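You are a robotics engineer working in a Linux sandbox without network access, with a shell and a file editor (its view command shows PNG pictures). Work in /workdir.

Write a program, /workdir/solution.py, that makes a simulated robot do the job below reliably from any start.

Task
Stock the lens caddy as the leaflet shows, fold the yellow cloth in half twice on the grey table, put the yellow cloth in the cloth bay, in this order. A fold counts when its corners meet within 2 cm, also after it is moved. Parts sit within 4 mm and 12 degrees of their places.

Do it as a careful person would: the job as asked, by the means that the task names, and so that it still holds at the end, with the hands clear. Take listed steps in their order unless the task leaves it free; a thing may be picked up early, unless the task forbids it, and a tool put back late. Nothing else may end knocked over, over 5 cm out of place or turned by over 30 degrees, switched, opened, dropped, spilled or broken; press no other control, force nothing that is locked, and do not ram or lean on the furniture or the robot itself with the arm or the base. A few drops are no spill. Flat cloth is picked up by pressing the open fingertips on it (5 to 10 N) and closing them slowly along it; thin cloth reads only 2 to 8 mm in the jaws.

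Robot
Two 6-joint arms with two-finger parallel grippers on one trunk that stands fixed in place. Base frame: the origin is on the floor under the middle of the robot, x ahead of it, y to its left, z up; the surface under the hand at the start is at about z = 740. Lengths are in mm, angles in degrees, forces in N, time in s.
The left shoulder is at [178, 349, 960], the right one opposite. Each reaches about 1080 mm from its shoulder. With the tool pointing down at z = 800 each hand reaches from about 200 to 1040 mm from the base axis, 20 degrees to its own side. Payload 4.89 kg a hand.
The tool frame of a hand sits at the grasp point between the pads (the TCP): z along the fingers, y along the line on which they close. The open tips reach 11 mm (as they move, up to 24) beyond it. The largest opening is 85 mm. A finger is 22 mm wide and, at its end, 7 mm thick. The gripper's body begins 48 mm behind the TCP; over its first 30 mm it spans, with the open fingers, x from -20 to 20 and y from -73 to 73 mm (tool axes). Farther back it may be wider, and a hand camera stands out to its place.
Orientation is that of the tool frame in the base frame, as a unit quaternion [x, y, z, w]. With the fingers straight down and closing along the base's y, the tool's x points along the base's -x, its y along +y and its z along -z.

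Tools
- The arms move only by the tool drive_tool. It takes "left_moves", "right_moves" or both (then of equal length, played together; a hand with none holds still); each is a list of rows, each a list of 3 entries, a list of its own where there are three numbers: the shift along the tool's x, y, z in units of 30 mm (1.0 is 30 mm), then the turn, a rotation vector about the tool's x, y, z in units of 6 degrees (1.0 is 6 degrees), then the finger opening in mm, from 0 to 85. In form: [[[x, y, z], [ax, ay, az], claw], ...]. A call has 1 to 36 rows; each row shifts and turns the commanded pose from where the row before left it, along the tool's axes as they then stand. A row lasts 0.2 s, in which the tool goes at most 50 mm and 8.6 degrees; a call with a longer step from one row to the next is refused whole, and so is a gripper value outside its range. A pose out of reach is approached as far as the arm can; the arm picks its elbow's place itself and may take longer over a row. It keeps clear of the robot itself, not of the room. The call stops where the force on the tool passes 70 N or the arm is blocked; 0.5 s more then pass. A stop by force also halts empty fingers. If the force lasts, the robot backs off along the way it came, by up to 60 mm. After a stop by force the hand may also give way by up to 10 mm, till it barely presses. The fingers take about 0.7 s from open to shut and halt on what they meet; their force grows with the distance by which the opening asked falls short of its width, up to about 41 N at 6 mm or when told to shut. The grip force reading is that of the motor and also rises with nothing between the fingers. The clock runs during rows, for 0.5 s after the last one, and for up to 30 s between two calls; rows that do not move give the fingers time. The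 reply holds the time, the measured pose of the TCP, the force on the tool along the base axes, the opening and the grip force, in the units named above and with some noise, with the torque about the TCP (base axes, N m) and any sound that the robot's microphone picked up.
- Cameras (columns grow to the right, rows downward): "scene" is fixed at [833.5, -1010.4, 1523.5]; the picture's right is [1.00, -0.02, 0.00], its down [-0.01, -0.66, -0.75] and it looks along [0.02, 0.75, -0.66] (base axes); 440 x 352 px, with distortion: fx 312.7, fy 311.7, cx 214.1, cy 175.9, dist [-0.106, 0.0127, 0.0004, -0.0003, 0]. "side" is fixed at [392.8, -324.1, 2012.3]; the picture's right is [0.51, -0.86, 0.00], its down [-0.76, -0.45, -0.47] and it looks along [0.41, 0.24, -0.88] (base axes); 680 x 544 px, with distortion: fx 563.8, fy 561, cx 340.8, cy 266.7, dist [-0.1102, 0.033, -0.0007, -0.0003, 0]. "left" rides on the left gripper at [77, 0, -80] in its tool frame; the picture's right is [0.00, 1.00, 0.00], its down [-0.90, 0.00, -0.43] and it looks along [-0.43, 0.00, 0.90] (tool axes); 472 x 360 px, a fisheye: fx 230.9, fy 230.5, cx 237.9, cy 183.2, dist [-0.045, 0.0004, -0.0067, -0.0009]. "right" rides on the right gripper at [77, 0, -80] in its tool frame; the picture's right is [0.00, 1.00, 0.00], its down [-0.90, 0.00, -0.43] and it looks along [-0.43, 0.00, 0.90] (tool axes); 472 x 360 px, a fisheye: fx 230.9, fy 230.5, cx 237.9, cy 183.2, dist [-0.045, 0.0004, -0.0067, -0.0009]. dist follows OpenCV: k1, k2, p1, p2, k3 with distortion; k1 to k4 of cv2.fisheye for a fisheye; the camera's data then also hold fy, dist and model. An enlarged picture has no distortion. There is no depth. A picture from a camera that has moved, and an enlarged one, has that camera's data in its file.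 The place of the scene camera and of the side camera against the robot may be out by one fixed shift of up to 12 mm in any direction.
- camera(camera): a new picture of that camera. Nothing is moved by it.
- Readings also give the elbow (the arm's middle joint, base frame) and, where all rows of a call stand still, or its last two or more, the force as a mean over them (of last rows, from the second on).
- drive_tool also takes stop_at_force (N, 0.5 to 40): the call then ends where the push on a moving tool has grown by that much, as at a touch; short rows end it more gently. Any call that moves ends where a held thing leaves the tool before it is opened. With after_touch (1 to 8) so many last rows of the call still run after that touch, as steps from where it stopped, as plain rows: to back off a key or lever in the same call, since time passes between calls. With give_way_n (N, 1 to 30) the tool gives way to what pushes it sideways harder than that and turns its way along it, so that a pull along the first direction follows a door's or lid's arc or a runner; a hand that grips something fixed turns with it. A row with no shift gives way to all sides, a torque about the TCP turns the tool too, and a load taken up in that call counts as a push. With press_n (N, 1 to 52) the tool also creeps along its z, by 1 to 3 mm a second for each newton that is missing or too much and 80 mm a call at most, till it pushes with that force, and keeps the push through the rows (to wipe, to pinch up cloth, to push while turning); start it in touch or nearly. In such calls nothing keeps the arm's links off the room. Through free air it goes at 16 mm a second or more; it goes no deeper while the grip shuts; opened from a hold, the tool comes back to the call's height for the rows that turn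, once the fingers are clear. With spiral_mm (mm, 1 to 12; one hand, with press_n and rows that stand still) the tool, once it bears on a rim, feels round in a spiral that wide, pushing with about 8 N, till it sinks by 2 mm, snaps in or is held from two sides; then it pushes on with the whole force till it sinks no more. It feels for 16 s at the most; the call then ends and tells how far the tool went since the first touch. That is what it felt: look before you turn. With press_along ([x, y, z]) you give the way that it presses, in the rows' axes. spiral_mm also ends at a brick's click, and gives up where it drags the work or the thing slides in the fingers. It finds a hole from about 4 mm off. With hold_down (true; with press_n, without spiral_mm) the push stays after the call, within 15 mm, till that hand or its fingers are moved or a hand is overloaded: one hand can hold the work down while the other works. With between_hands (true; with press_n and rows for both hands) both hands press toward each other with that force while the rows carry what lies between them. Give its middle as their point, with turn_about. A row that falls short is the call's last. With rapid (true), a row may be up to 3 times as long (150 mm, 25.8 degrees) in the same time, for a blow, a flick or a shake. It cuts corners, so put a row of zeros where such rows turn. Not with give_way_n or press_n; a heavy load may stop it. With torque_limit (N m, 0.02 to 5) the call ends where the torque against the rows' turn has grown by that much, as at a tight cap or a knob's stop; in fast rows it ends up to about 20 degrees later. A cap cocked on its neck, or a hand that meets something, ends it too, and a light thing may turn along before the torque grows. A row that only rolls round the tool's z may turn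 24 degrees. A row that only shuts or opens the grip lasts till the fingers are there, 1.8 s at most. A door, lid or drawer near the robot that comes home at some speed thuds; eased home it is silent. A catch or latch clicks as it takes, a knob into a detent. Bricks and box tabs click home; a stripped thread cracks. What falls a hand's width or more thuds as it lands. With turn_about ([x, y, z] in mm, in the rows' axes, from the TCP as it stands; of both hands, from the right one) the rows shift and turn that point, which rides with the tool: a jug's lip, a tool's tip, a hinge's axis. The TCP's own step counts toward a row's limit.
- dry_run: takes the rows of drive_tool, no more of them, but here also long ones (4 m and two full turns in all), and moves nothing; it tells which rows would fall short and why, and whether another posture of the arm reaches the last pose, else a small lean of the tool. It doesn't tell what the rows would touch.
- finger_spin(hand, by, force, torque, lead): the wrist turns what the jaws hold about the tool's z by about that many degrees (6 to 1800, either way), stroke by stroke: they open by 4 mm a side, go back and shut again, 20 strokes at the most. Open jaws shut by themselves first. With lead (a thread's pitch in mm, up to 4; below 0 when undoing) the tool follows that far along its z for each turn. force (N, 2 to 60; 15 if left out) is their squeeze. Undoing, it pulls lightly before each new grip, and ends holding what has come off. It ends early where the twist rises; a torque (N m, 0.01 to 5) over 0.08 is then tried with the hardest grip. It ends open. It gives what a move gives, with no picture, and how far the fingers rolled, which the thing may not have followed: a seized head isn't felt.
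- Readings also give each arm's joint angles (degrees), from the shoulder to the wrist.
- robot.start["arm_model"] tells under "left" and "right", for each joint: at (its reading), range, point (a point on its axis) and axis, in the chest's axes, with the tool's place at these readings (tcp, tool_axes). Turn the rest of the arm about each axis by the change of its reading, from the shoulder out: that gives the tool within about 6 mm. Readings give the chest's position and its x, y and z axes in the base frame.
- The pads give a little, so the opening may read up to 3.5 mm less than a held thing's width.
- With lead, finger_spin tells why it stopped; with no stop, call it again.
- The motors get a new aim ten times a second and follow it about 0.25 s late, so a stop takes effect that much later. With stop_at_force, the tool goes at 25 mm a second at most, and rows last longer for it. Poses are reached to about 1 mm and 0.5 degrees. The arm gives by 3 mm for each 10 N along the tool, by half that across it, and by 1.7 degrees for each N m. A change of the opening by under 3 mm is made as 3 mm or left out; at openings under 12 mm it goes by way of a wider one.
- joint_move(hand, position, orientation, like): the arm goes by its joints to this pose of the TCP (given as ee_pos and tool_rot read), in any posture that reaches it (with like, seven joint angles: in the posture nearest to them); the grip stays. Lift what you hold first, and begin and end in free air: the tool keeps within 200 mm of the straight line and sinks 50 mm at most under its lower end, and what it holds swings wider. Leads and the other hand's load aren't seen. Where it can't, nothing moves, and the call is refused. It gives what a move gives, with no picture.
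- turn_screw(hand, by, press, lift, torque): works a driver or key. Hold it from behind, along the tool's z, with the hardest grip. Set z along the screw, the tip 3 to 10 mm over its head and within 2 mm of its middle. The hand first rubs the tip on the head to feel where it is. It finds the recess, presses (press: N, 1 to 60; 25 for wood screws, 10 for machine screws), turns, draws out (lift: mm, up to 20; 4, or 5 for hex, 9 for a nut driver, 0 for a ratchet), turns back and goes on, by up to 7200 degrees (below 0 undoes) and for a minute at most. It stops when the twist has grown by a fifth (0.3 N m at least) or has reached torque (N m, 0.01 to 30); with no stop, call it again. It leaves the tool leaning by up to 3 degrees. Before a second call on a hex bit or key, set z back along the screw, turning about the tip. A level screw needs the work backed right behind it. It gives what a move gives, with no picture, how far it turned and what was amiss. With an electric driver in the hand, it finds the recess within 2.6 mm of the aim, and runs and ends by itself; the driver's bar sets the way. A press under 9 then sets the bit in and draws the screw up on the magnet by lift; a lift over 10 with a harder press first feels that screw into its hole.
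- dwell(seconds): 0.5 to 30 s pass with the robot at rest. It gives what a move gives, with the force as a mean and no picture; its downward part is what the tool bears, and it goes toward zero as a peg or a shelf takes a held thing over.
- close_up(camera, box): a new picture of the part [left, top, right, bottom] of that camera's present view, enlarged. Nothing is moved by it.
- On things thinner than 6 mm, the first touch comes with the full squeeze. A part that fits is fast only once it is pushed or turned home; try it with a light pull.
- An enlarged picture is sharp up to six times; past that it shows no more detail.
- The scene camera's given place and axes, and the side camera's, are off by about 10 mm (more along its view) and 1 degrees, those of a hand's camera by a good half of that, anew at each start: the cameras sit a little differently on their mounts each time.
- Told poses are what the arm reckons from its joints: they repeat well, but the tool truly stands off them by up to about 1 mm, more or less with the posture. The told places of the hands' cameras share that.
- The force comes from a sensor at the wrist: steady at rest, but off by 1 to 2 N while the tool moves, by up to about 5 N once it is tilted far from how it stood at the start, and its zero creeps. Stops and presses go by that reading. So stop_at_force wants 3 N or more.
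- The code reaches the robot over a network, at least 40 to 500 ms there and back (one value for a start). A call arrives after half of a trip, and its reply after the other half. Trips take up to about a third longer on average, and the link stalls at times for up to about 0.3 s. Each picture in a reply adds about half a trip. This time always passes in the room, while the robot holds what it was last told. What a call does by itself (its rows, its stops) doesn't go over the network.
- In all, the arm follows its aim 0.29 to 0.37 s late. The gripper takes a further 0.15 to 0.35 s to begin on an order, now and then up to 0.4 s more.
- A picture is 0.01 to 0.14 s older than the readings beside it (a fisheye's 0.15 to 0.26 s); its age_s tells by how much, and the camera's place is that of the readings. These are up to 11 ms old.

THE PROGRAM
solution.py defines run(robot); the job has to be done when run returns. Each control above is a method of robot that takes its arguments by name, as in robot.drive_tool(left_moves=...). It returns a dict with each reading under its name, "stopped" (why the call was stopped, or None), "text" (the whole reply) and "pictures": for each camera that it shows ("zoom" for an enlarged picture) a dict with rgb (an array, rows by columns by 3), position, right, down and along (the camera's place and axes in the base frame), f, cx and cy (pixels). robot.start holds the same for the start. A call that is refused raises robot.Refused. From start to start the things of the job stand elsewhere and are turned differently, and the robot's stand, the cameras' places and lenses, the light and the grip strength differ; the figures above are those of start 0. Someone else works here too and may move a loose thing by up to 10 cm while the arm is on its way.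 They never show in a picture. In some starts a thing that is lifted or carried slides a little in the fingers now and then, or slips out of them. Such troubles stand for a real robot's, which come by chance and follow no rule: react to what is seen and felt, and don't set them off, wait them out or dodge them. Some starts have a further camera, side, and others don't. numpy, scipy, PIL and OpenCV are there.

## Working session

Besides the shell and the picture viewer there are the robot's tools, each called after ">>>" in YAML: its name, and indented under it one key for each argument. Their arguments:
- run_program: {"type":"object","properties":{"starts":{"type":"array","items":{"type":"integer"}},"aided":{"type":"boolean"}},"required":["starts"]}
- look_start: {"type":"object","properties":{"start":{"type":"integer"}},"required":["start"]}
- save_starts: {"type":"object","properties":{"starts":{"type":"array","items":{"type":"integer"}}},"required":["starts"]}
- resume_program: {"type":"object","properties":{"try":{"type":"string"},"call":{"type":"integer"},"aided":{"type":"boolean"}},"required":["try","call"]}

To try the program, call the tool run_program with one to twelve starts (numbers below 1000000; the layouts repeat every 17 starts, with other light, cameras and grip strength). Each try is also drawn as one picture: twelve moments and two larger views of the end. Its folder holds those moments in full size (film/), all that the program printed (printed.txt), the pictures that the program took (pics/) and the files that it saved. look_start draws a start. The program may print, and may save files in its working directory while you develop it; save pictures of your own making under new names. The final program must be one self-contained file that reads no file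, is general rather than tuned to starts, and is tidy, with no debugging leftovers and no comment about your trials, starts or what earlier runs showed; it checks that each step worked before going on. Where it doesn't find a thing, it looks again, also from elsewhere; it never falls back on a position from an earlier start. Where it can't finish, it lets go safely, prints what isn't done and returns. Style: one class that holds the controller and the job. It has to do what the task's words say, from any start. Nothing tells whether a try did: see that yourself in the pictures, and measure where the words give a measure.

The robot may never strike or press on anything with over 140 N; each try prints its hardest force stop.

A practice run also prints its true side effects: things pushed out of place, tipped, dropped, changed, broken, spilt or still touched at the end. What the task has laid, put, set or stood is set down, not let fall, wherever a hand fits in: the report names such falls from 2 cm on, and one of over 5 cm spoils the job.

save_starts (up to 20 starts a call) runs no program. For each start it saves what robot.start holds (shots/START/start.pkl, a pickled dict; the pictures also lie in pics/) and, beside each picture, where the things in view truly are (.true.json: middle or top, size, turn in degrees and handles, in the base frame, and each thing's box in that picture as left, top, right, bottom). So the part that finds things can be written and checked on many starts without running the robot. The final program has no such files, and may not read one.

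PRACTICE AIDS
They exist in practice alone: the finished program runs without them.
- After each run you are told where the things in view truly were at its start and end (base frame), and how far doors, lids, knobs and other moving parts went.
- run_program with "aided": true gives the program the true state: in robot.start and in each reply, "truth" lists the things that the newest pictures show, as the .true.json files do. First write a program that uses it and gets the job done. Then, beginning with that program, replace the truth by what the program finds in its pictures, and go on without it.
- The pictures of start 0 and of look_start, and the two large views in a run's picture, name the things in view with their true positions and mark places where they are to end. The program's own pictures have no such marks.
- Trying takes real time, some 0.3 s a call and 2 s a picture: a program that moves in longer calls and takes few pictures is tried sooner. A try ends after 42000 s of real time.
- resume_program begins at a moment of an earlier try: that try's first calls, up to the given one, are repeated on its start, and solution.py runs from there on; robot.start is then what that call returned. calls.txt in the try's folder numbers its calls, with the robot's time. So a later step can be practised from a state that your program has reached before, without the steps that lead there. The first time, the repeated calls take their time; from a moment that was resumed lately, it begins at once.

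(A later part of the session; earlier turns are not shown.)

```bash
cd /workdir && ls && wc -l src/* && cat b.sh && cat src/00_head.py src/05_init.py src/10_motion.py src/15_room.py
```

```text
__pycache__
at.sh
b.sh
base.py
build.sh
cal0.py
cal1.py
cal2.py
cx.py
devlib.py
e0.py
e1.py
e10.py
e11.py
e12.py
e13.py
e2.py
e3.py
e4.py
e5.py
e6.py
e7.py
e8.py
e9.py
ed.py
ex.py
ex_stock.py
lg.sh
lib.py
mock.py
mont.py
mounts005.pkl
pics
runs
seq.py
shots
show.sh
solution.py
src
src_old_1600
start0
t1.py
t10.py
t11.py
t12.py
t13.py
t2.py
t20.py
t21.py
t22.py
t23.py
t3.py
t4.py
t5.py
t6.py
t7.py
t8.py
t9.py
v.py
   111 src/00_head.py
    28 src/05_init.py
   132 src/10_motion.py
    44 src/15_room.py
   241 src/20_camera.py
    30 src/25_table.py
    93 src/30_caddy.py
    63 src/40_shapes.py
   197 src/45_spot.py
   305 src/50_stock.py
    55 src/55_arms.py
   136 src/60_cloth_see.py
   207 src/65_cloth_hands.py
   106 src/70_spread.py
   149 src/75_fold.py
   115 src/dev.py
  2012 total
#!/bin/bash
cd /workdir; cat cx.py ${1:-ex.py} > /tmp/m.py; ./build.sh /tmp/m.py
"""Stock the lens caddy, fold the yellow cloth twice and lay it in the cloth bay.

Lengths are in mm and angles in degrees. A hand's pose is the array
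[x, y, z, yaw, pitch, roll] in the base frame: at zero angles the fingers point
down, close along y and have the camera behind them; pitch leans the fingers
ahead and roll leans them to the left. A body is a pair (origin, rotation).
"""
from itertools import combinations, islice, product

import cv2
import numpy as np
from scipy import ndimage
from scipy.optimize import least_squares
from scipy.spatial.transform import Rotation

HANDS = ("left", "right")
WORKER = "left"
SIDE = {"left": 1.0, "right": -1.0}
OTHER = {"left": "right", "right": "left"}
UP = np.array([0.0, 0.0, 1.0])
AROUND = np.vstack([np.eye(3), -np.eye(3)])
FINGERS_DOWN = Rotation.from_quat([0, 1, 0, 0])
TABLE_Z = 740.0
TRAVEL_Z = 930.0
# A carried part's foot passes this high over the table: above the tallest part in its hole.
CARRY = 114.0
# Above this height the window's frame stands out over the table's back edge.
WINDOW_Z, WINDOW_FRAME = 1170.0, 40.0

# The hand's camera: its place and a line of sight that passes the fingers (tool frame).
CAMERA_PLACE = np.array([77.0, 0.0, -80.0])
SIGHT = np.array([-0.17, 0.0, 0.985])
# Yaw, distance, lean and side step of the views that tell how a camera sits on its mount.
CALIBRATION_VIEWS = ((0, 310, 0, 130), (0, 310, 0, -130), (-60, 300, -20, 0), (-125, 220, 0, 0),
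                     (0, 215, 0, 0), (0, 330, 25, 0), (70, 300, -15, 0), (125, 220, 0, 0))

# The arm: tool to wrist, the wrist's two offsets, and the span of the two long links.
WRIST_BACK, WRIST_ASIDE, WRIST_AHEAD, ARM_SPAN = 242.0, 134.0, 100.0, 817.0

# Balls (x, y, z in the tool frame, and radius) that fill a nearly shut hand and its camera.
HAND_BALLS = np.array([(0, y, z, radius) for z, aside, radius in ((8, 12, 16), (-20, 22, 22), (-55, 42, 26))
                       for y in (-aside, aside)]
                      + [(0, 0, -100, 46), (0, 0, -145, 46), (50, 0, -92, 26), (80, 0, -87, 32)], float)
ARM_GAP = 25.0
LEANS = [lean for lean in product(range(-48, 49, 8), repeat=2) if np.hypot(*lean) < 52]
# Both hands work best near this place.
WORKPLACE = np.array([450.0, 0.0, TABLE_Z])

# The caddy, in its own frame: x across it, y towards the cloth bay, z up from the table.
CADDY_HALF = np.array([91.0, 158.0])
CADDY_TOP, CADDY_FLOOR, FOAM_TOP = 27.5, 4.0, 22.0
FOAM_MIDDLE = np.array([0.0, -86.0, FOAM_TOP])
BAY_MIDDLE = np.array([0.0, 69.0, CADDY_FLOOR])
BAY_HALF = np.array([87.0, 85.0])

# The parts in the leaflet's order. hole: x, y and radius in the caddy's frame.
# profile: (height, radius, colour from there on) up the outline of the round part.
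# hold: height of the fingertips over the part's foot, and the width that they meet.
PARTS = {
    "spare lens": dict(
        hole=(-55.0, -54.0, 27.0), hold=(26.0, 52.0), mark=("dusky", 32.0),
        profile=[(0, 25, "black"), (2, 26, "black"), (40.5, 26, "black"), (42, 24.5, "brown"),
                 (42, 21, "black"), (38, 21, "any")]),
    "air blower": dict(
        hole=(10.0, -54.0, 21.0), hold=(29.5, 39.0), mark=("orange", 32.0),
        profile=[(0, 17.5, "orange"), (6, 19.5, "orange"), (41.5, 19.5, "orange"), (55, 15.5, "orange"),
                 (63.5, 6.2, "black"), (98, 2, "black")]),
    "wipes tin": dict(
        hole=(64.0, -54.0, 16.0), hold=(34.0, 31.0), mark=("speck", 40.0),
        profile=[(0, 15, "steel"), (23.5, 15, "white"), (44, 15, "steel"), (44, 15.5, "steel"),
                 (54, 15.5, "steel"), (56, 14.8, "steel")]),
    "lens fluid bottle": dict(
        hole=(-64.0, -124.0, 17.0), hold=(30.0, 32.0), mark=("green", 34.0),
        profile=[(0, 16, "white"), (20.5, 16, "green"), (47, 16, "white"), (51.5, 16, "white"),
                 (58.5, 7.5, "green"), (72, 7.5, "green"), (80, 3.5, "green")]),
    "swab tube": dict(
        hole=(-15.0, -124.0, 13.0), hold=(50.0, 26.0), mark=("red", 72.0),
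        profile=[(0, 12, "white"), (63.5, 12, "red"), (63.5, 13, "red"), (75, 13, "red"), (76, 12, "red")]),
    "lens brush": dict(
        hole=(27.0, -124.0, 10.0), hold=(28.0, 18.0), mark=("yellow", 22.0),
        profile=[(0, 9, "yellow"), (44, 9, "yellow"), (45, 7.5, "steel"), (57, 7.5, "brown"),
                 (68, 9.5, "brown"), (76, 7.5, "brown")]),
    "inspection torch": dict(
        hole=(68.0, -124.0, 12.0), hold=(44.0, 17.0), mark=("purple", 37.0),
        profile=[(0, 11, "purple"), (17.5, 11, "purple"), (26, 8.5, "purple"), (71, 8.5, "purple"),
                 (74, 7, "purple")]),
}
# How far the jaws shut past a part's width to hold it, and open past it to let it go.
SQUEEZE, RELEASE = 5.5, 8.0

# The cloth's side, and the opening with which the fingertips are set on it.
CLOTH, PINCH = 250.0, 32.0
# How high the hands come in over it, and how far it is drawn along the table.
HOVER, DRAG = 80.0, 45.0
# Where a corner is pinched: back from the edge that is taken up, and along it.
CORNER_GRIP = np.array([16.0, 27.0])

# Hue range, least saturation and least brightness (the table's is 1) of each colour.
COLOURS = {
    "red": (-15, 12, 0.4, 0.3), "orange": (13, 33, 0.55, 0.35), "yellow": (36, 68, 0.36, 0.2),
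    "green": (120, 165, 0.29, 0.25), "blue": (200, 236, 0.4, 0.15), "violet": (242, 268, 0.22, 0.05),
    "purple": (272, 320, 0.3, 0.15),
}


class Job:
    """The controller of both arms and the job that they do."""

    class Unfinished(Exception):
        """A step could not be done."""

    def __init__(self, robot):
        self.robot = robot
        self.now = robot.start
        chest = np.array(self.now["chest position"], float)
        self.shoulder = {hand: chest + self.now["arm_model"][hand]["point"][0] for hand in HANDS}
        self.opening = {hand: 85.0 for hand in HANDS}
        self.mount = {hand: np.zeros(6) for hand in HANDS}
        self.skews = {hand: [] for hand in HANDS}
        self.grey = {hand: np.full(3, 150.0) for hand in HANDS}
        self.lens = {}
        for hand in HANDS:
            pose, picture = self.pose(hand), self.now["pictures"][hand]
            back = self.attitude(pose).inv()
            self.lens[hand] = {**picture, **{key: back.apply(picture[key]) for key in ("right", "down", "along")},
                               "position": CAMERA_PLACE}
        self.table = None
        self.caddy = None
        self.parts = {}
        self.stocked = set()
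        self.held = None
        self.in_hand = None
        self.heap = np.zeros((0, 3))
        self.clutter = np.zeros((0, 4))
        self.free = None
        self.pinched = {}
        self.facing = 0.0
        self.chance = np.random.default_rng(0)

    # ------------------------------------------------------------------ motion

    @staticmethod
    def attitude(pose):
        """The tool's rotation at a pose."""
        return Rotation.from_euler("ZYX", [pose[3], -pose[4], pose[5]], degrees=True) * FINGERS_DOWN

    @staticmethod
    def turn(angle):
        return Rotation.from_euler("z", angle, degrees=True)

    @staticmethod
    def heading(way):
        return np.degrees(np.arctan2(way[1], way[0]))

    @staticmethod
    def unit(way):
        return way / np.maximum(np.linalg.norm(way, axis=-1, keepdims=True), 1e-9)

    @staticmethod
    def wrap(angle, around=0.0):
        return (angle - around + 180.0) % 360.0 - 180.0 + around

    def bearing(self, hand, wrist):
        """The heading of the arm's plane when its wrist is at that point."""
        out = wrist[:2] - self.shoulder[hand][:2]
        aside = np.arcsin(min(1.0, WRIST_ASIDE / np.linalg.norm(out)))
        return self.heading(out) + SIDE[hand] * np.degrees(aside)

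    def pose(self, hand):
        """The measured pose of a hand."""
        return self.pose_of(hand, self.now[hand + "_ee_pos"], Rotation.from_quat(self.now[hand + "_tool_rot"]))

    def pose_of(self, hand, place, rotation):
        yaw, pitch, roll = (rotation * FINGERS_DOWN.inv()).as_euler("ZYX", degrees=True)
        return np.r_[place, self.wrap(yaw, self.bearing(hand, np.asarray(place, float))), -pitch, roll]

    def spare_reach(self, hand, pose):
        """How much farther the arm could stretch at this pose; below zero it can't take it."""
        along = self.attitude(pose).apply(UP)
        wrist = pose[:3] - WRIST_BACK * along
        bearing = self.bearing(hand, wrist)
        if abs(pose[3] - bearing) > 155:
            return -100.0
        aside = self.turn(bearing).apply([0.0, 1.0, 0.0])
        link = wrist - WRIST_AHEAD * self.unit(np.cross(along, aside)) - self.shoulder[hand]
        span = np.linalg.norm(link - (link @ aside) * aside)
        return min(ARM_SPAN - 10 - span, span - 220)

    def drive(self, rows, **options):
        """Plays rows for one or both hands; returns why they were stopped, or None."""
        for first in range(0, len(next(iter(rows.values()))), 36):
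            moves = {hand + "_moves": rows[hand][first:first + 36] for hand in rows}
            self.now = self.robot.drive_tool(**moves, **options)
            if self.now["stopped"]:
                self.note("stop", self.now["stopped"][:110])
                return self.now["stopped"]
        return None

    def still(self, hand, count):
        return [[[0, 0, 0], [0, 0, 0], float(self.opening[hand])]] * count

    def move(self, ways, step=45.0, rest=0, **options):
        """Takes the hands together through their lists of poses, by step mm a row at most."""
        at = {hand: self.pose(hand) for hand in ways}
        rows = {hand: [] for hand in ways}
        for goals in zip(*ways.values()):
            legs = [np.asarray(goal, float) - at[hand] for hand, goal in zip(ways, goals)]
            count = max(1, *(int(np.ceil(max(np.linalg.norm(leg[:3]) / step, np.abs(leg[3:]).sum() / 8)))
                             for leg in legs))
            for hand, leg in zip(ways, legs):
                for _ in range(count):
                    back = self.attitude(at[hand]).inv()
                    at[hand] = at[hand] + leg / count
                    swing = (back * self.attitude(at[hand])).as_rotvec(degrees=True)
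                    rows[hand].append([(back.apply(leg[:3] / count) / 30).tolist(),
                                       (swing / 6).tolist(), float(self.opening[hand])])
        return self.drive({hand: rows[hand] + self.still(hand, rest) for hand in ways}, **options)

    def go(self, hand, *poses, **options):
        return self.move({hand: poses}, **options)

    def settle(self, hand, pose):
        """Takes up what a move has left between the hand and its goal."""
        for _ in range(3):
            miss = np.abs(self.pose(hand) - pose)
            if miss[:3].max() < 0.3 and miss[3:].max() < 0.3:
                break
            self.go(hand, pose, step=10.0)

    def travel(self, hand, pose, height=TRAVEL_Z, **options):
        """Goes up, across above everything on the table and round the other arm, and down to the pose."""
        here, other = self.pose(hand), self.limbs(OTHER[hand], self.pose(OTHER[hand]))
        ends = np.array([here, pose], float)
        ends[:, 2] = np.maximum(ends[:, 2], height)
        close = np.linalg.norm(ends[:, :2] - other[0, :2], axis=1) < 400
        ways = []
        for back, aside in sorted(product(range(0, 200, 20), (0, 120, 240)), key=sum):
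            way = list(ends - [back, 0, 0, 0, 0, 0])
            if aside:
                way = [way[0], *(way + np.outer(close, [0, SIDE[hand] * aside, 0, 0, 0, 0])), way[1]]
            passed = np.vstack([np.linspace(*leg, 12) for leg in zip(way, way[1:])])
            if all(self.fits(hand, between, -8) for between in passed):
                gap = min(self.apart(self.limbs(hand, between), other) for between in passed)
                ways.append((gap, back, way))
                if gap > ARM_GAP:
                    break
        _, back, way = max(ways, key=lambda way: way[0], default=(0, 180, list(ends - [180, 0, 0, 0, 0, 0])))
        if back:
            way = [self.raised(here, min(70, ends[0, 2] - here[2])), *way]
        stopped = self.go(hand, *way, pose, **options)
        if stopped:
            self.go(hand, self.raised(self.pose(hand), 60))
        return stopped

    @staticmethod
    def raised(pose, by):
        return pose + np.array([0, 0, by, 0, 0, 0.0])

    def jaws(self, openings, rows=2):
        self.opening.update(openings)
        self.drive({hand: self.still(hand, rows) for hand in openings})

    def width(self, hand):
        return self.now[hand + "_gripper_width"]

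    def park(self, hand):
        """Draws a hand back to its own side, out of the other's way and view."""
        pose = np.array([430.0, SIDE[hand] * 480, 1080.0, 0, 0, 0])
        if np.abs(self.pose(hand) - pose).max() > 5:
            self.travel(hand, pose)

    # ------------------------------------------------------ room round the hand

    @staticmethod
    def tip_length(opening):
        """How far the fingertips reach beyond the tool point at this opening."""
        return np.interp(opening, [0, 20, 35, 50, 65, 85], [24.3, 23.8, 22.7, 20.7, 17.5, 11.0])

    def hand_boxes(self, opening):
        """Fingers (eight boxes), palm, body and camera as low and high corners in the tool frame."""
        tip, pad = self.tip_length(opening), opening / 2
        finger = [((-11, pad, tip - 18), (11, pad + 8, tip)),
                  ((-13, pad, tip - 36), (13, pad + 15, tip - 18)),
                  ((-18, pad, tip - 50), (18, pad + 24, tip - 36)),
                  ((-20, max(pad - 10, 0), -78), (20, max(pad + 31, 62), tip - 50))]
        mirrored = [((a[0], -b[1], a[2]), (b[0], -a[1], b[2])) for a, b in finger]
        body = [((-20, -40, -78), (20, 40, -48)), ((-42, -50, -200), (42, 50, -78)),
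                ((42, -25, -112), (102, 25, -62))]
        return np.array(finger + mirrored + body, float)

    def corners(self, pose, opening):
        """The corners of the hand's boxes in the base frame."""
        boxes = self.hand_boxes(opening)
        picks = np.indices((2, 2, 2)).reshape(3, -1).T
        return pose[:3] + self.attitude(pose).apply(boxes[:, picks, [0, 1, 2]].reshape(-1, 3))

    def fits(self, hand, pose, margin=0.0, opening=None):
        """Whether the arm can take the pose and stay this far off the wall behind the table."""
        if self.spare_reach(hand, pose) < min(margin, 0):
            return False
        if self.table is None:
            return True
        wrist = pose[:3] - WRIST_BACK * self.attitude(pose).apply(UP)
        points = np.vstack([self.corners(pose, opening or self.opening[hand]), wrist + [70, 0, 60]])
        frame = np.where(points[:, 2] > WINDOW_Z, WINDOW_FRAME, 0.0)
        return (points[:, 0] + frame).max() < self.table[1][0] - margin

    def gap(self, pose, opening, points):
        """The least distance from the hand to any of these points."""
        local = self.attitude(pose).inv().apply(points - pose[:3])
        local = local[np.linalg.norm(local, axis=1) < 230][:, None]
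        boxes = self.hand_boxes(opening)
        outside = np.maximum(np.maximum(boxes[:, 0] - local, local - boxes[:, 1]), 0)
        return np.linalg.norm(outside, axis=-1).min(initial=100.0)
```

```bash
cd /workdir && cat src/55_arms.py src/60_cloth_see.py
```

```text
    # -------------------------------------------------------- both arms at once

    def limbs(self, hand, pose):
        """Balls, as x, y, z and radius, that fill a hand and its arm at a pose."""
        rotation = self.attitude(pose)
        along = rotation.apply(UP)
        wrist = pose[:3] - WRIST_BACK * along
        aside = self.turn(self.bearing(hand, wrist)).apply([0.0, 1.0, 0.0])
        link = wrist - WRIST_AHEAD * self.unit(np.cross(along, aside))
        forearm = link + SIDE[hand] * WRIST_ASIDE * aside
        back = self.shoulder[hand] - forearm
        rise = self.unit(np.cross(aside, back)) * np.sqrt(max(0.0, ARM_SPAN ** 2 - back @ back))
        elbow, inboard = forearm + 0.47 * back + 0.5 * rise, -SIDE[hand] * WRIST_ASIDE * aside
        balls = [np.c_[pose[:3] + rotation.apply(HAND_BALLS[:, :3]), HAND_BALLS[:, 3]]]
        for start, end, radius in ((wrist + 60 * along, wrist - 15 * along, 58), (link, forearm, 58),
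                                   (forearm, elbow, 52), (elbow, elbow + inboard, 66),
                                   (elbow + inboard, self.shoulder[hand] + inboard, 60)):
            balls.append(np.c_[np.linspace(start, end, 7), np.full(7, radius)])
        return np.vstack(balls)

    @staticmethod
    def apart(some, others):
        """The least distance between two sets of balls."""
        distances = np.linalg.norm(some[:, None, :3] - others[:, :3], axis=-1)
        return (distances - some[:, None, 3] - others[:, 3]).min(initial=1000.0)

    def tips_at(self, place, yaw, pitch=0.0, roll=0.0):
        """The pose that has the shut fingers' tips at a place."""
        pose = np.array([0, 0, 0, yaw, pitch, roll], float)
        pose[:3] = place - self.attitude(pose).apply(self.tip_length(0) * UP)
        return pose

    def tips(self, hand):
        pose = self.pose(hand)
        return pose[:3] + self.attitude(pose).apply(self.tip_length(0) * UP)

    def allowed(self, hand, options, rises):
        """Of the options, each a cost and a pose, those that clear the room at these rises; the cheapest first."""
        for cost, pose in sorted(options, key=lambda option: option[0]):
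            if all(self.fits(hand, self.raised(pose, rise), 5, PINCH) for rise in rises):
                balls = self.limbs(hand, pose)
                if self.apart(balls, self.clutter) > 2 and (balls[2:, 2] - balls[2:, 3]).min() > TABLE_Z:
                    yield cost, pose, balls

    def easiest(self, options, rises=(0,)):
        """The least cost at which each hand takes one of its options clear of the other, and the poses."""
        streams = [self.allowed(hand, options[hand], rises) for hand in options]
        found = [[] for _ in options]
        for count in (1, 8, 60):
            found = [some + list(islice(stream, count)) for some, stream in zip(found, streams)]
            for choice in sorted(product(*found), key=lambda choice: sum(option[0] for option in choice)):
                if len(choice) < 2 or self.apart(choice[0][2], choice[1][2]) > ARM_GAP:
                    return sum(option[0] for option in choice), {hand: one[1] for hand, one in zip(options, choice)}
        return np.inf, None

    # ---------------------------------------------------------- seeing the cloth

    def cloth_mask(self, picture, pixels, least):
        """Which of a grid of pixels show the largest yellow patch; None if it has fewer than so many."""
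        yellow = self.sample(self.coloured(picture, "yellow"), pixels) > 0.5
        patches = ndimage.label(ndimage.binary_opening(ndimage.binary_closing(yellow, iterations=2)))[0]
        sizes = np.bincount(patches.ravel(), minlength=2)[1:]
        if sizes.max() < least:
            return None
        mask = ndimage.binary_fill_holes(patches == 1 + sizes.argmax())
        tone = self.sample(picture["tone"], pixels)
        tint = 1 - tone[..., 2] / np.maximum(tone[..., 0], 0.05)
        mask = (ndimage.binary_erosion(mask, iterations=3)
                | ndimage.binary_dilation(mask, iterations=2) & (tint > 0.62 * np.median(tint[mask])))
        return ndimage.gaussian_filter(mask.astype(float), 1.0) > 0.5

    def trace(self, picture, low, high):
        """The cloth as a picture shows it from above, mapped at 1 mm to the pixel between two places; or None.

        depth is the distance from its outline, positive inside, and rough how much it is creased.
        """
        grid = self.plane(low, high, 1.0, self.ground((low + high) / 2) + 2)
        pixels = self.project(picture, grid)
        tone = self.sample(picture["tone"], pixels)
        mask = self.cloth_mask(picture, pixels, 0.07 * CLOTH ** 2)
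        if mask is None:
            return None
        outline = max(cv2.findContours(mask.astype(np.uint8), cv2.RETR_EXTERNAL, cv2.CHAIN_APPROX_NONE)[0], key=len)
        outline = ndimage.gaussian_filter1d(outline[:, 0, ::-1].astype(float), 1.5, axis=0, mode="wrap")
        run = np.cumsum(np.linalg.norm(outline - np.roll(outline, 1, 0), axis=1))
        outline = np.stack([np.interp(np.arange(0, run[-1], 1.0), run, axis, period=run[-1]) for axis in outline.T], -1)
        depth = ndimage.distance_transform_edt(mask) - ndimage.distance_transform_edt(~mask)
        shade = np.log(tone[..., :2].mean(-1) + 0.05)
        rough = ndimage.gaussian_gradient_magnitude(shade, 2.0) * (depth > 5)
        shown = ndimage.binary_erosion(self.sample(picture["open"], pixels) > 0.99)
        return dict(grid=grid, origin=grid[0, 0, :2], depth=depth, rough=rough, outline=outline + grid[0, 0, :2],
                    middle=grid[mask].mean(0), area=mask.sum() / CLOTH ** 2, whole=shown[depth > -4].all())

    def relief(self, pictures, grid):
        """How high the cloth stands over a grid: the level at which its weave matches in pictures taken side by side."""
        levels = np.arange(-7.5, 50, 1.5)
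        shades = [np.log(picture["rgb"][..., :2].mean(-1) + 8) for picture in pictures]
        costs = []
        for level in levels:
            weaves = []
            for picture, shade in zip(pictures, shades):
                seen = self.sample(shade, self.project(picture, grid + level * UP))
                weave = cv2.GaussianBlur(seen, (0, 0), 1.0) - cv2.GaussianBlur(seen, (0, 0), 3.5)
                weaves.append(weave / np.sqrt(cv2.GaussianBlur(weave ** 2, (0, 0), 3.0) + 1e-6))
            costs.append(cv2.GaussianBlur(np.var(weaves, 0), (0, 0), 4.0))
        best = np.clip(np.argmin(costs, 0), 1, len(levels) - 2)
        below, at, above = np.take_along_axis(np.array(costs), np.array([best - 1, best, best + 1]), 0)
        return levels[best] + 1.5 * np.clip((below - above) / np.maximum(2 * (below + above - 2 * at), 1e-6), -1, 1)

    def mapped(self, cloth, key, points):
        """The values of one of the cloth's maps at these points."""
        return self.sample(cloth[key], (np.asarray(points)[..., :2] - cloth["origin"])[..., ::-1], -300.0)

    def vertices(self, cloth):
        """The outline's corners. Each has its place, angle, two straight sides and how clean a corner it is."""
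        outline = cloth["outline"]
        ahead, behind = (self.unit(np.roll(outline, shift, 0) - outline) for shift in (-22, 22))
        angles = np.degrees(np.arccos(np.clip(np.sum(ahead * behind, -1), -1, 1)))
        angles[self.mapped(cloth, "depth", outline + 11 * (ahead + behind)) < 0] = 180
        found = []
        for index in np.flatnonzero((angles == ndimage.minimum_filter1d(angles, 41, mode="wrap")) & (angles < 145)):
            place, ways, ends = outline[index], [], []
            for way in (1, -1):
                side = np.roll(outline, -index, 0)[::way][4:int(1.1 * CLOTH)]
                ways.append(self.unit(side[30:50].mean(0) - side[:12].mean(0)))
                lengths = [length for length in range(10, len(side), 3)
                           if self.bow(side[:length]) < 2.5 + 0.035 * length]
                ends.append(side[max(lengths, default=10)])
            angle = np.degrees(np.arccos(ways[0] @ ways[1]))
            patch = self.plane((6, 6), (56, 56), 2.0, 0)[..., :2].reshape(-1, 2)
            rough = np.percentile(self.mapped(cloth, "rough", place + patch[patch.sum(1) < 70] @ ways), 95)
            runs = np.linalg.norm(ends - place, axis=1)
            clean = np.exp(-((angle - 90) / 24) ** 2 - (rough / 0.022) ** 2) * min(1.0, runs.min() / 60)
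            found.append(dict(place=place, angle=angle, ways=ways, ends=ends, runs=runs, clean=clean, rough=rough))
        return found

    def bow(self, line):
        """How far a line of points strays from the chord between its ends."""
        along = self.unit(line[-1] - line[0])
        return np.abs((line - line[0]) @ [-along[1], along[0]]).max()

    def see_cloth(self, near):
        """Looks down on the cloth near a place till it is wholly in view; returns its map, or None."""
        hands = HANDS if self.ground(near) > TABLE_Z else HANDS[::-1]
        for hand, distance in ((hands[0], 370), (hands[0], 370), (hands[0], 450), (hands[1], 450)):
            middle = np.r_[near[:2], self.ground(near) + 2]
            poses = [self.viewpoint(hand, middle + [0, aside, 0], distance, 0) for aside in (0, 60, -60)]
            if any(pose is None for pose in poses):
                continue
            self.park(OTHER[hand])
            self.opening[hand] = 85.0
            self.travel(hand, poses[0], rest=2)
            cloth = self.trace(self.look(hand), middle - 280, middle + 280)
            if cloth is not None and cloth["whole"]:
                low, high = cloth["outline"].min(0) - 20, cloth["outline"].max(0) + 20
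                bounds = np.c_[cloth["outline"], np.full(len(cloth["outline"]), middle[2])][::10, None] + 25 * AROUND
                pictures = [self.look(hand, bounds)]
                for pose in poses[1:]:
                    self.go(hand, pose, rest=3)
                    pictures.append(self.look(hand, bounds))
                cloth = self.trace(pictures[0], low, high)
                self.keep("cloth", dict(p=pictures, t=self.truth("yellow cloth"), low=low, high=high, tag=self.dev_tag))
            if cloth is not None and cloth["whole"]:
                return dict(cloth, height=self.relief(pictures, cloth["grid"]))
            near = near if cloth is None else cloth["middle"]
        return None

    def leeway(self, points):
        """How far these points lie inside the free part of the table."""
        return self.sample(self.free, (points[..., :2] - self.table[0] + 200)[..., ::-1] / 4, -200.0)

    def map_room(self, taken, heights):
        """Maps the free part of the table and fills what stands on it with balls."""
        grid = self.plane(self.table[0] - 200, self.table[1] + 200, 4.0, TABLE_Z)
        local = self.caddy[1].inv().apply(grid.reshape(-1, 3) - self.caddy[0]).reshape(grid.shape)
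        caddy = (np.abs(local[..., :2]) - CADDY_HALF).max(-1)
        on = ((grid[..., :2] > self.table[0]) & (grid[..., :2] < self.table[1])).all(-1)
        free = on & (caddy > 0) & ~taken(grid)
        self.free = 4 * (ndimage.distance_transform_edt(free) - ndimage.distance_transform_edt(~free))
        walls = grid[(np.abs(caddy + 2) < 2)][::3] + (CADDY_TOP - 5) * UP
        balls = [np.c_[walls, np.full(len(walls), 5.0)]]
        for name, (foot, rotation) in self.parts.items():
            radius = PARTS[name]["hole"][2]
            axis = np.linspace(radius, self.height(name) - radius / 2, 5)[:, None] * rotation.apply(UP)
            balls.append(np.c_[foot + axis, np.full(5, radius + 2)])
        coarse = grid[::6, ::6]
        places = coarse[taken(coarse)]
        for share in (0.3, 0.65, 1.0):
            balls.append(np.c_[places + (share * heights(places) - 14)[:, None] * UP, np.full(len(places), 18.0)])
        self.clutter = np.vstack(balls)
```

```bash
cd /workdir && cat src/65_cloth_hands.py
```

```text
    # -------------------------------------------------------- handling the cloth

    def pinch_options(self, place, yaw, opening, cost=0.0):
        """Costs and poses at which the open fingertips stand on both sides of a place, at any pitch."""
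        options = []
        for pitch in range(-40, 41, 8):
            pose = np.array([0, 0, 0, yaw, pitch, 0], float)
            touch = [np.clip(pitch / 2, -7, 7), 0, self.tip_length(opening) + 1.5]
            pose[:3] = np.r_[place[:2], TABLE_Z] - self.attitude(pose).apply(touch)
            options.append((cost + abs(pitch) / 6 + pitch ** 2 / 150, pose))
        return options

    def ridge_options(self, hand, place, inward, opening):
        """Pinches that raise a ridge along a way into the cloth, with the camera outside it if that can be."""
        yaws = self.wrap(self.heading(inward) + np.array([0, 180]), self.bearing(hand, place))
        return [option for yaw, cost in zip(yaws, (0, 12)) for option in self.pinch_options(place, yaw, opening, cost)]

    def corner_options(self, hand, cloth, place, inward):
        """Pinches, at every yaw, as near to a place on the outline as can be; best with their ridge along a way inward.

        Both fingertips have to stand on the cloth unless it is bunched up between them.
        """
        spots = self.plane(place - 70, place + 70, 2.0, 0).reshape(-1, 3)
        spots = spots[self.mapped(cloth, "depth", spots) > 7]
        bunched = self.mapped(cloth, "height", spots) > 9
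        costs = np.linalg.norm(spots[:, :2] - place, axis=1) / 2
        costs += 0.7 * np.maximum(0, 14 - self.mapped(cloth, "depth", spots))
        options = []
        for askew in range(-180, 180, 15) if len(spots) else ():
            yaw = self.wrap(self.heading(inward) + askew, self.bearing(hand, place))
            pads = self.turn(yaw).apply([[0, PINCH / 2 + 3, 0], [0, -PINCH / 2 - 3, 0]])
            short = np.maximum(0, 7 - self.mapped(cloth, "depth", spots[:, None] + pads).min(1))
            total = costs + np.where(short < 3.5, 0.7 * short, np.where(bunched, 6.0, 100.0))
            cost = total.min() + 9 * np.sin(np.radians(askew)) ** 2 + abs(askew) / 30
            options += self.pinch_options(spots[total.argmin()], yaw, PINCH, cost) if total.min() < 100 else []
        return options

    def unshifted(self, hand, cloth):
        """Whether a hand's camera shows the cloth where it was mapped."""
        picture = self.look(hand)
        grid = self.plane(self.tips(hand) - 90, self.tips(hand) + 90, 3.0, TABLE_Z + 3)
        yellow, shown = self.share([picture], [self.coloured(picture, "yellow")], grid)
        depth = self.mapped(cloth, "depth", grid)
        inside, outside = (shown > 0) & (depth > 8), (shown > 0) & (depth < -14)
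        wrong = np.sum(inside & (yellow < 0.5)) + np.sum(outside & (yellow > 0.5))
        self.note("unshifted", hand, wrong, inside.sum(), picture=picture if wrong > 20 else None)
        return wrong < 40 + 0.12 * inside.sum()

    def outside(self, hand, pose, middle, rise):
        """The pose raised, and drawn away from the middle between the hands as far as there is room."""
        away = np.r_[(pose[:2] - middle[:2]) / max(50.0, np.linalg.norm(pose[:2] - middle[:2])), 0, 0, 0, 0]
        options = [(-by, self.raised(pose, rise) + by * away) for by in (40, 20)]
        return next(self.allowed(hand, options, (0,)), (0, self.raised(pose, rise)))[1]

    def pinch(self, cloth, poses, heading, opening, anchor=None):
        """Pinches the cloth up with one hand or both, to draw it off along a heading; tells whether they hold it.

        While the jaws shut, the fingertips on the side of the anchor, a place, stand still.
        """
        across = self.turn(heading).apply([0, 1, 0])
        middle = np.mean([pose[:3] for pose in poses.values()], 0)
        for hand in HANDS[::-1]:
            if hand not in poses:
                self.park(hand)
        for hand in sorted(poses, reverse=True):
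            self.opening[hand] = opening
            self.travel(hand, self.outside(hand, poses[hand], middle, HOVER))
        if not self.sweep_to({hand: [self.raised(pose, 45)] for hand, pose in poses.items()}, step=25.0, rest=2):
            return False
        if not all(self.unshifted(hand, cloth) for hand in poses):
            return False
        self.move({hand: [self.raised(pose, 20)] for hand, pose in poses.items()}, step=15.0)
        self.move({hand: [self.raised(pose, 2)] for hand, pose in poses.items()}, step=5.0, stop_at_force=5)
        self.facing = heading
        for hand, pose in poses.items():
            inward = 0 * UP if anchor is None else self.unit(np.r_[anchor[:2] - self.tips(hand)[:2], 0])
            self.pinched[hand] = dict(side=np.sign((pose[:3] - middle) @ across), twist=pose[3] - heading, pitch=pose[4],
                                      slide=self.turn(-pose[3]).apply(inward) * [0, 1, 0])
        self.gather(np.r_[opening, opening, np.arange(opening - 5, 0, -5), 0, 0, 0], 7)
        self.note("pinched", *[x for hand in poses for x in (hand, self.pose(hand), self.pose(hand)[:3] - poses[hand][:3], self.width(hand))])
        self.move({hand: [self.raised(self.pose(hand), 15)] for hand in poses}, step=8.0)
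        return self.holds_cloth()

    def gather(self, openings, press):
        """Takes the jaws through these openings with their tips pressed on the cloth, each hand along its slide."""
        rows = {}
        for hand, grip in self.pinched.items():
            pose = self.pose(hand)
            way = self.attitude(pose).inv().apply(self.turn(pose[3]).apply(grip["slide"]))
            changes = np.diff(openings, prepend=self.opening[hand])
            rows[hand] = [[(-way * change / 60).tolist(), [0, 0, 0], float(opening)]
                          for opening, change in zip(openings, changes)]
            self.opening[hand] = float(openings[-1])
        self.drive(rows, press_n=press)

    def holds_cloth(self):
        return all(self.width(hand) > 0.6 for hand in self.pinched)

    def sweep_to(self, ways, **options):
        """Moves the hands together; tells whether they got there."""
        stopped = self.move(ways, **options)
        short = max(np.linalg.norm(self.pose(hand)[:3] - way[-1][:3]) for hand, way in ways.items())
        if short > 10: self.note("SHORT", short, *[x for hand, way in ways.items() for x in (self.pose(hand), way[-1])], self.now["text"][:200])
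        return not stopped and short < 10

    def hold(self):
        """The middle between the pinching fingertips, and their span."""
        tips = np.array([self.tips(hand) for hand in self.pinched])
        return tips.mean(0), np.linalg.norm(tips[0] - tips[-1])

    def stance(self, middle, heading, span):
        """The cost and the poses, leaning as little as they may, of holding the cloth in this way."""
        options = {}
        for hand, grip in self.pinched.items():
            place = middle + self.turn(heading).apply([0, grip["side"] * span / 2, 0])
            wanted = heading + grip["twist"]
            yaw = np.clip(wanted, *(self.bearing(hand, place) + np.array([-145, 145])))
            options[hand] = [(np.hypot(pitch - grip["pitch"], 1.5 * roll) / 3 + abs(wanted - yaw),
                              self.tips_at(place, yaw, pitch, roll))
                             for pitch, roll in LEANS if not roll or place[2] > TABLE_Z + 35]
        return self.easiest(options)

    def bring(self, *stations, **options):
        """Carries the pinched cloth through stations of middle, heading and span; tells whether it got there."""
        middle, span = self.hold()
        last, ways = np.r_[middle, self.facing, span], []
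        for station in (np.r_[station] for station in stations):
            count = 1 + int(max(abs(station[3] - last[3]) / 25, np.linalg.norm(station[:3] - last[:3]) / 170))
            ways += [self.stance(at[:3], *at[3:])[1] for at in np.linspace(last, station, count + 1)[1:]]
            last = station
        if None in ways:
            self.note("NO STANCE", stations)
            return False
        self.facing = last[3]
        return self.sweep_to({hand: [way[hand] for way in ways] for hand in self.pinched}, **options) and self.holds_cloth()

    def stretch(self, most):
        """Draws the hands apart till the cloth between them is taut, and eases off a little."""
        middle, span = self.hold()
        poses = self.stance(middle, self.facing, most)[1]
        if poses is not None:
            self.move({hand: [pose] for hand, pose in poses.items()}, step=2.5, stop_at_force=3.5)
        middle, span = self.hold()
        self.note("stretched", span, self.now["left_force"], self.now["right_force"], self.width("left"), self.width("right"))
        return self.holds_cloth() and self.bring((middle, self.facing, span - 8), step=10.0, rest=2)

    def plan_lay(self, footprint, path, span, awkward):
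        """The stations along which the hanging cloth is laid on a free part of the table, or None.

        The footprint and the path, as steps ahead and up, are given from where the hands' middle
        ends, with x along their heading; awkward rates each heading.
        """
        ends = self.plane(self.table[0], self.table[1], 12.0, TABLE_Z).reshape(-1, 3)
        plans = []
        for heading in range(-180, 180, 15):
            heading = self.wrap(heading, self.facing)
            turn = self.turn(heading)
            room = self.leeway(ends[:, None] + turn.apply(footprint)).min(1)
            reach = np.linalg.norm(ends + turn.apply(footprint.mean(0)) - WORKPLACE, axis=1)
            costs = 2 * np.maximum(0, 25 - room) + reach / 10 + awkward(heading)
            plans.append((costs.min(), ends[costs.argmin()], heading))
        best = np.inf, None
        for cost, end, heading in sorted(plans, key=lambda plan: plan[0])[:10]:
            way = self.turn(heading).apply([1, 0, 0])
            stations = [(end + ahead * way + up * UP, heading, span) for ahead, up in path]
            if cost < best[0]:
                cost += sum(self.stance(*station)[0] for station in (stations[0], stations[-1])) / 2
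                best = min(best, (cost, stations), key=lambda plan: plan[0])
        self.note("lay plan", best[0], best[1] and best[1][-1])
        return best[1]

    def lay(self, depth, half_width, awkward):
        """Lays the cloth, which hangs this deep, out by drawing it along the table; tells whether that went as planned."""
        footprint = self.footprint((25, half_width), (-235, max(half_width, 85)), (-depth - DRAG, 20))
        path = [(-depth - DRAG, depth + 15), (-DRAG - 20, 35), (0, 14)]
        stations = self.plan_lay(footprint, path, self.hold()[1], awkward)
        return (stations is not None and self.bring(stations[0], step=30.0, rest=6)
                and self.bring(*stations[1:], step=22.0, rest=2))

    def unpinch(self, smooth):
        """Sets the pinched cloth down, lowering it first if it still hangs, and lifts the hands off it.

        To smooth it, the fingertips press on it while they part, and come off it gently, as it is stretched then.
        Returns the place near which it lies.
        """
        (middle, span), hands = self.hold(), list(self.pinched)
        if middle[2] > self.ground(middle) + 30:
            places = self.plane(self.table[0], self.table[1], 20.0, TABLE_Z).reshape(-1, 3)
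            place = places[np.argmax(np.minimum(self.leeway(places), 150) - np.linalg.norm(places - WORKPLACE, axis=1) / 5)]
            self.note("LOWERING", middle, place)
            self.bring((np.r_[place[:2], max(middle[2], TRAVEL_Z)], self.facing, span), step=25.0)
            self.bring((place + 18 * UP, self.facing, span), step=25.0)
        middle = self.hold()[0]
        if smooth:
            self.move({hand: [self.raised(self.pose(hand), TABLE_Z + 4 - self.tips(hand)[2])] for hand in hands},
                      step=5.0, stop_at_force=4)
            self.cl("touch")
            self.gather(np.r_[0, 0, 0, np.linspace(12, PINCH + 15, 9), PINCH + 15, PINCH + 15], 6)
            self.move({hand: [self.raised(self.pose(hand), 4)] for hand in hands}, step=0.6)
        else:
            self.jaws({hand: 30.0 for hand in hands}, 5)
        self.cl("opened")
        self.pinched = {}
        self.move({hand: [self.raised(self.pose(hand), 40)] for hand in hands}, step=10.0)
        self.move({hand: [self.outside(hand, self.pose(hand), middle, HOVER - 40)] for hand in hands}, step=25.0)
        return middle
```

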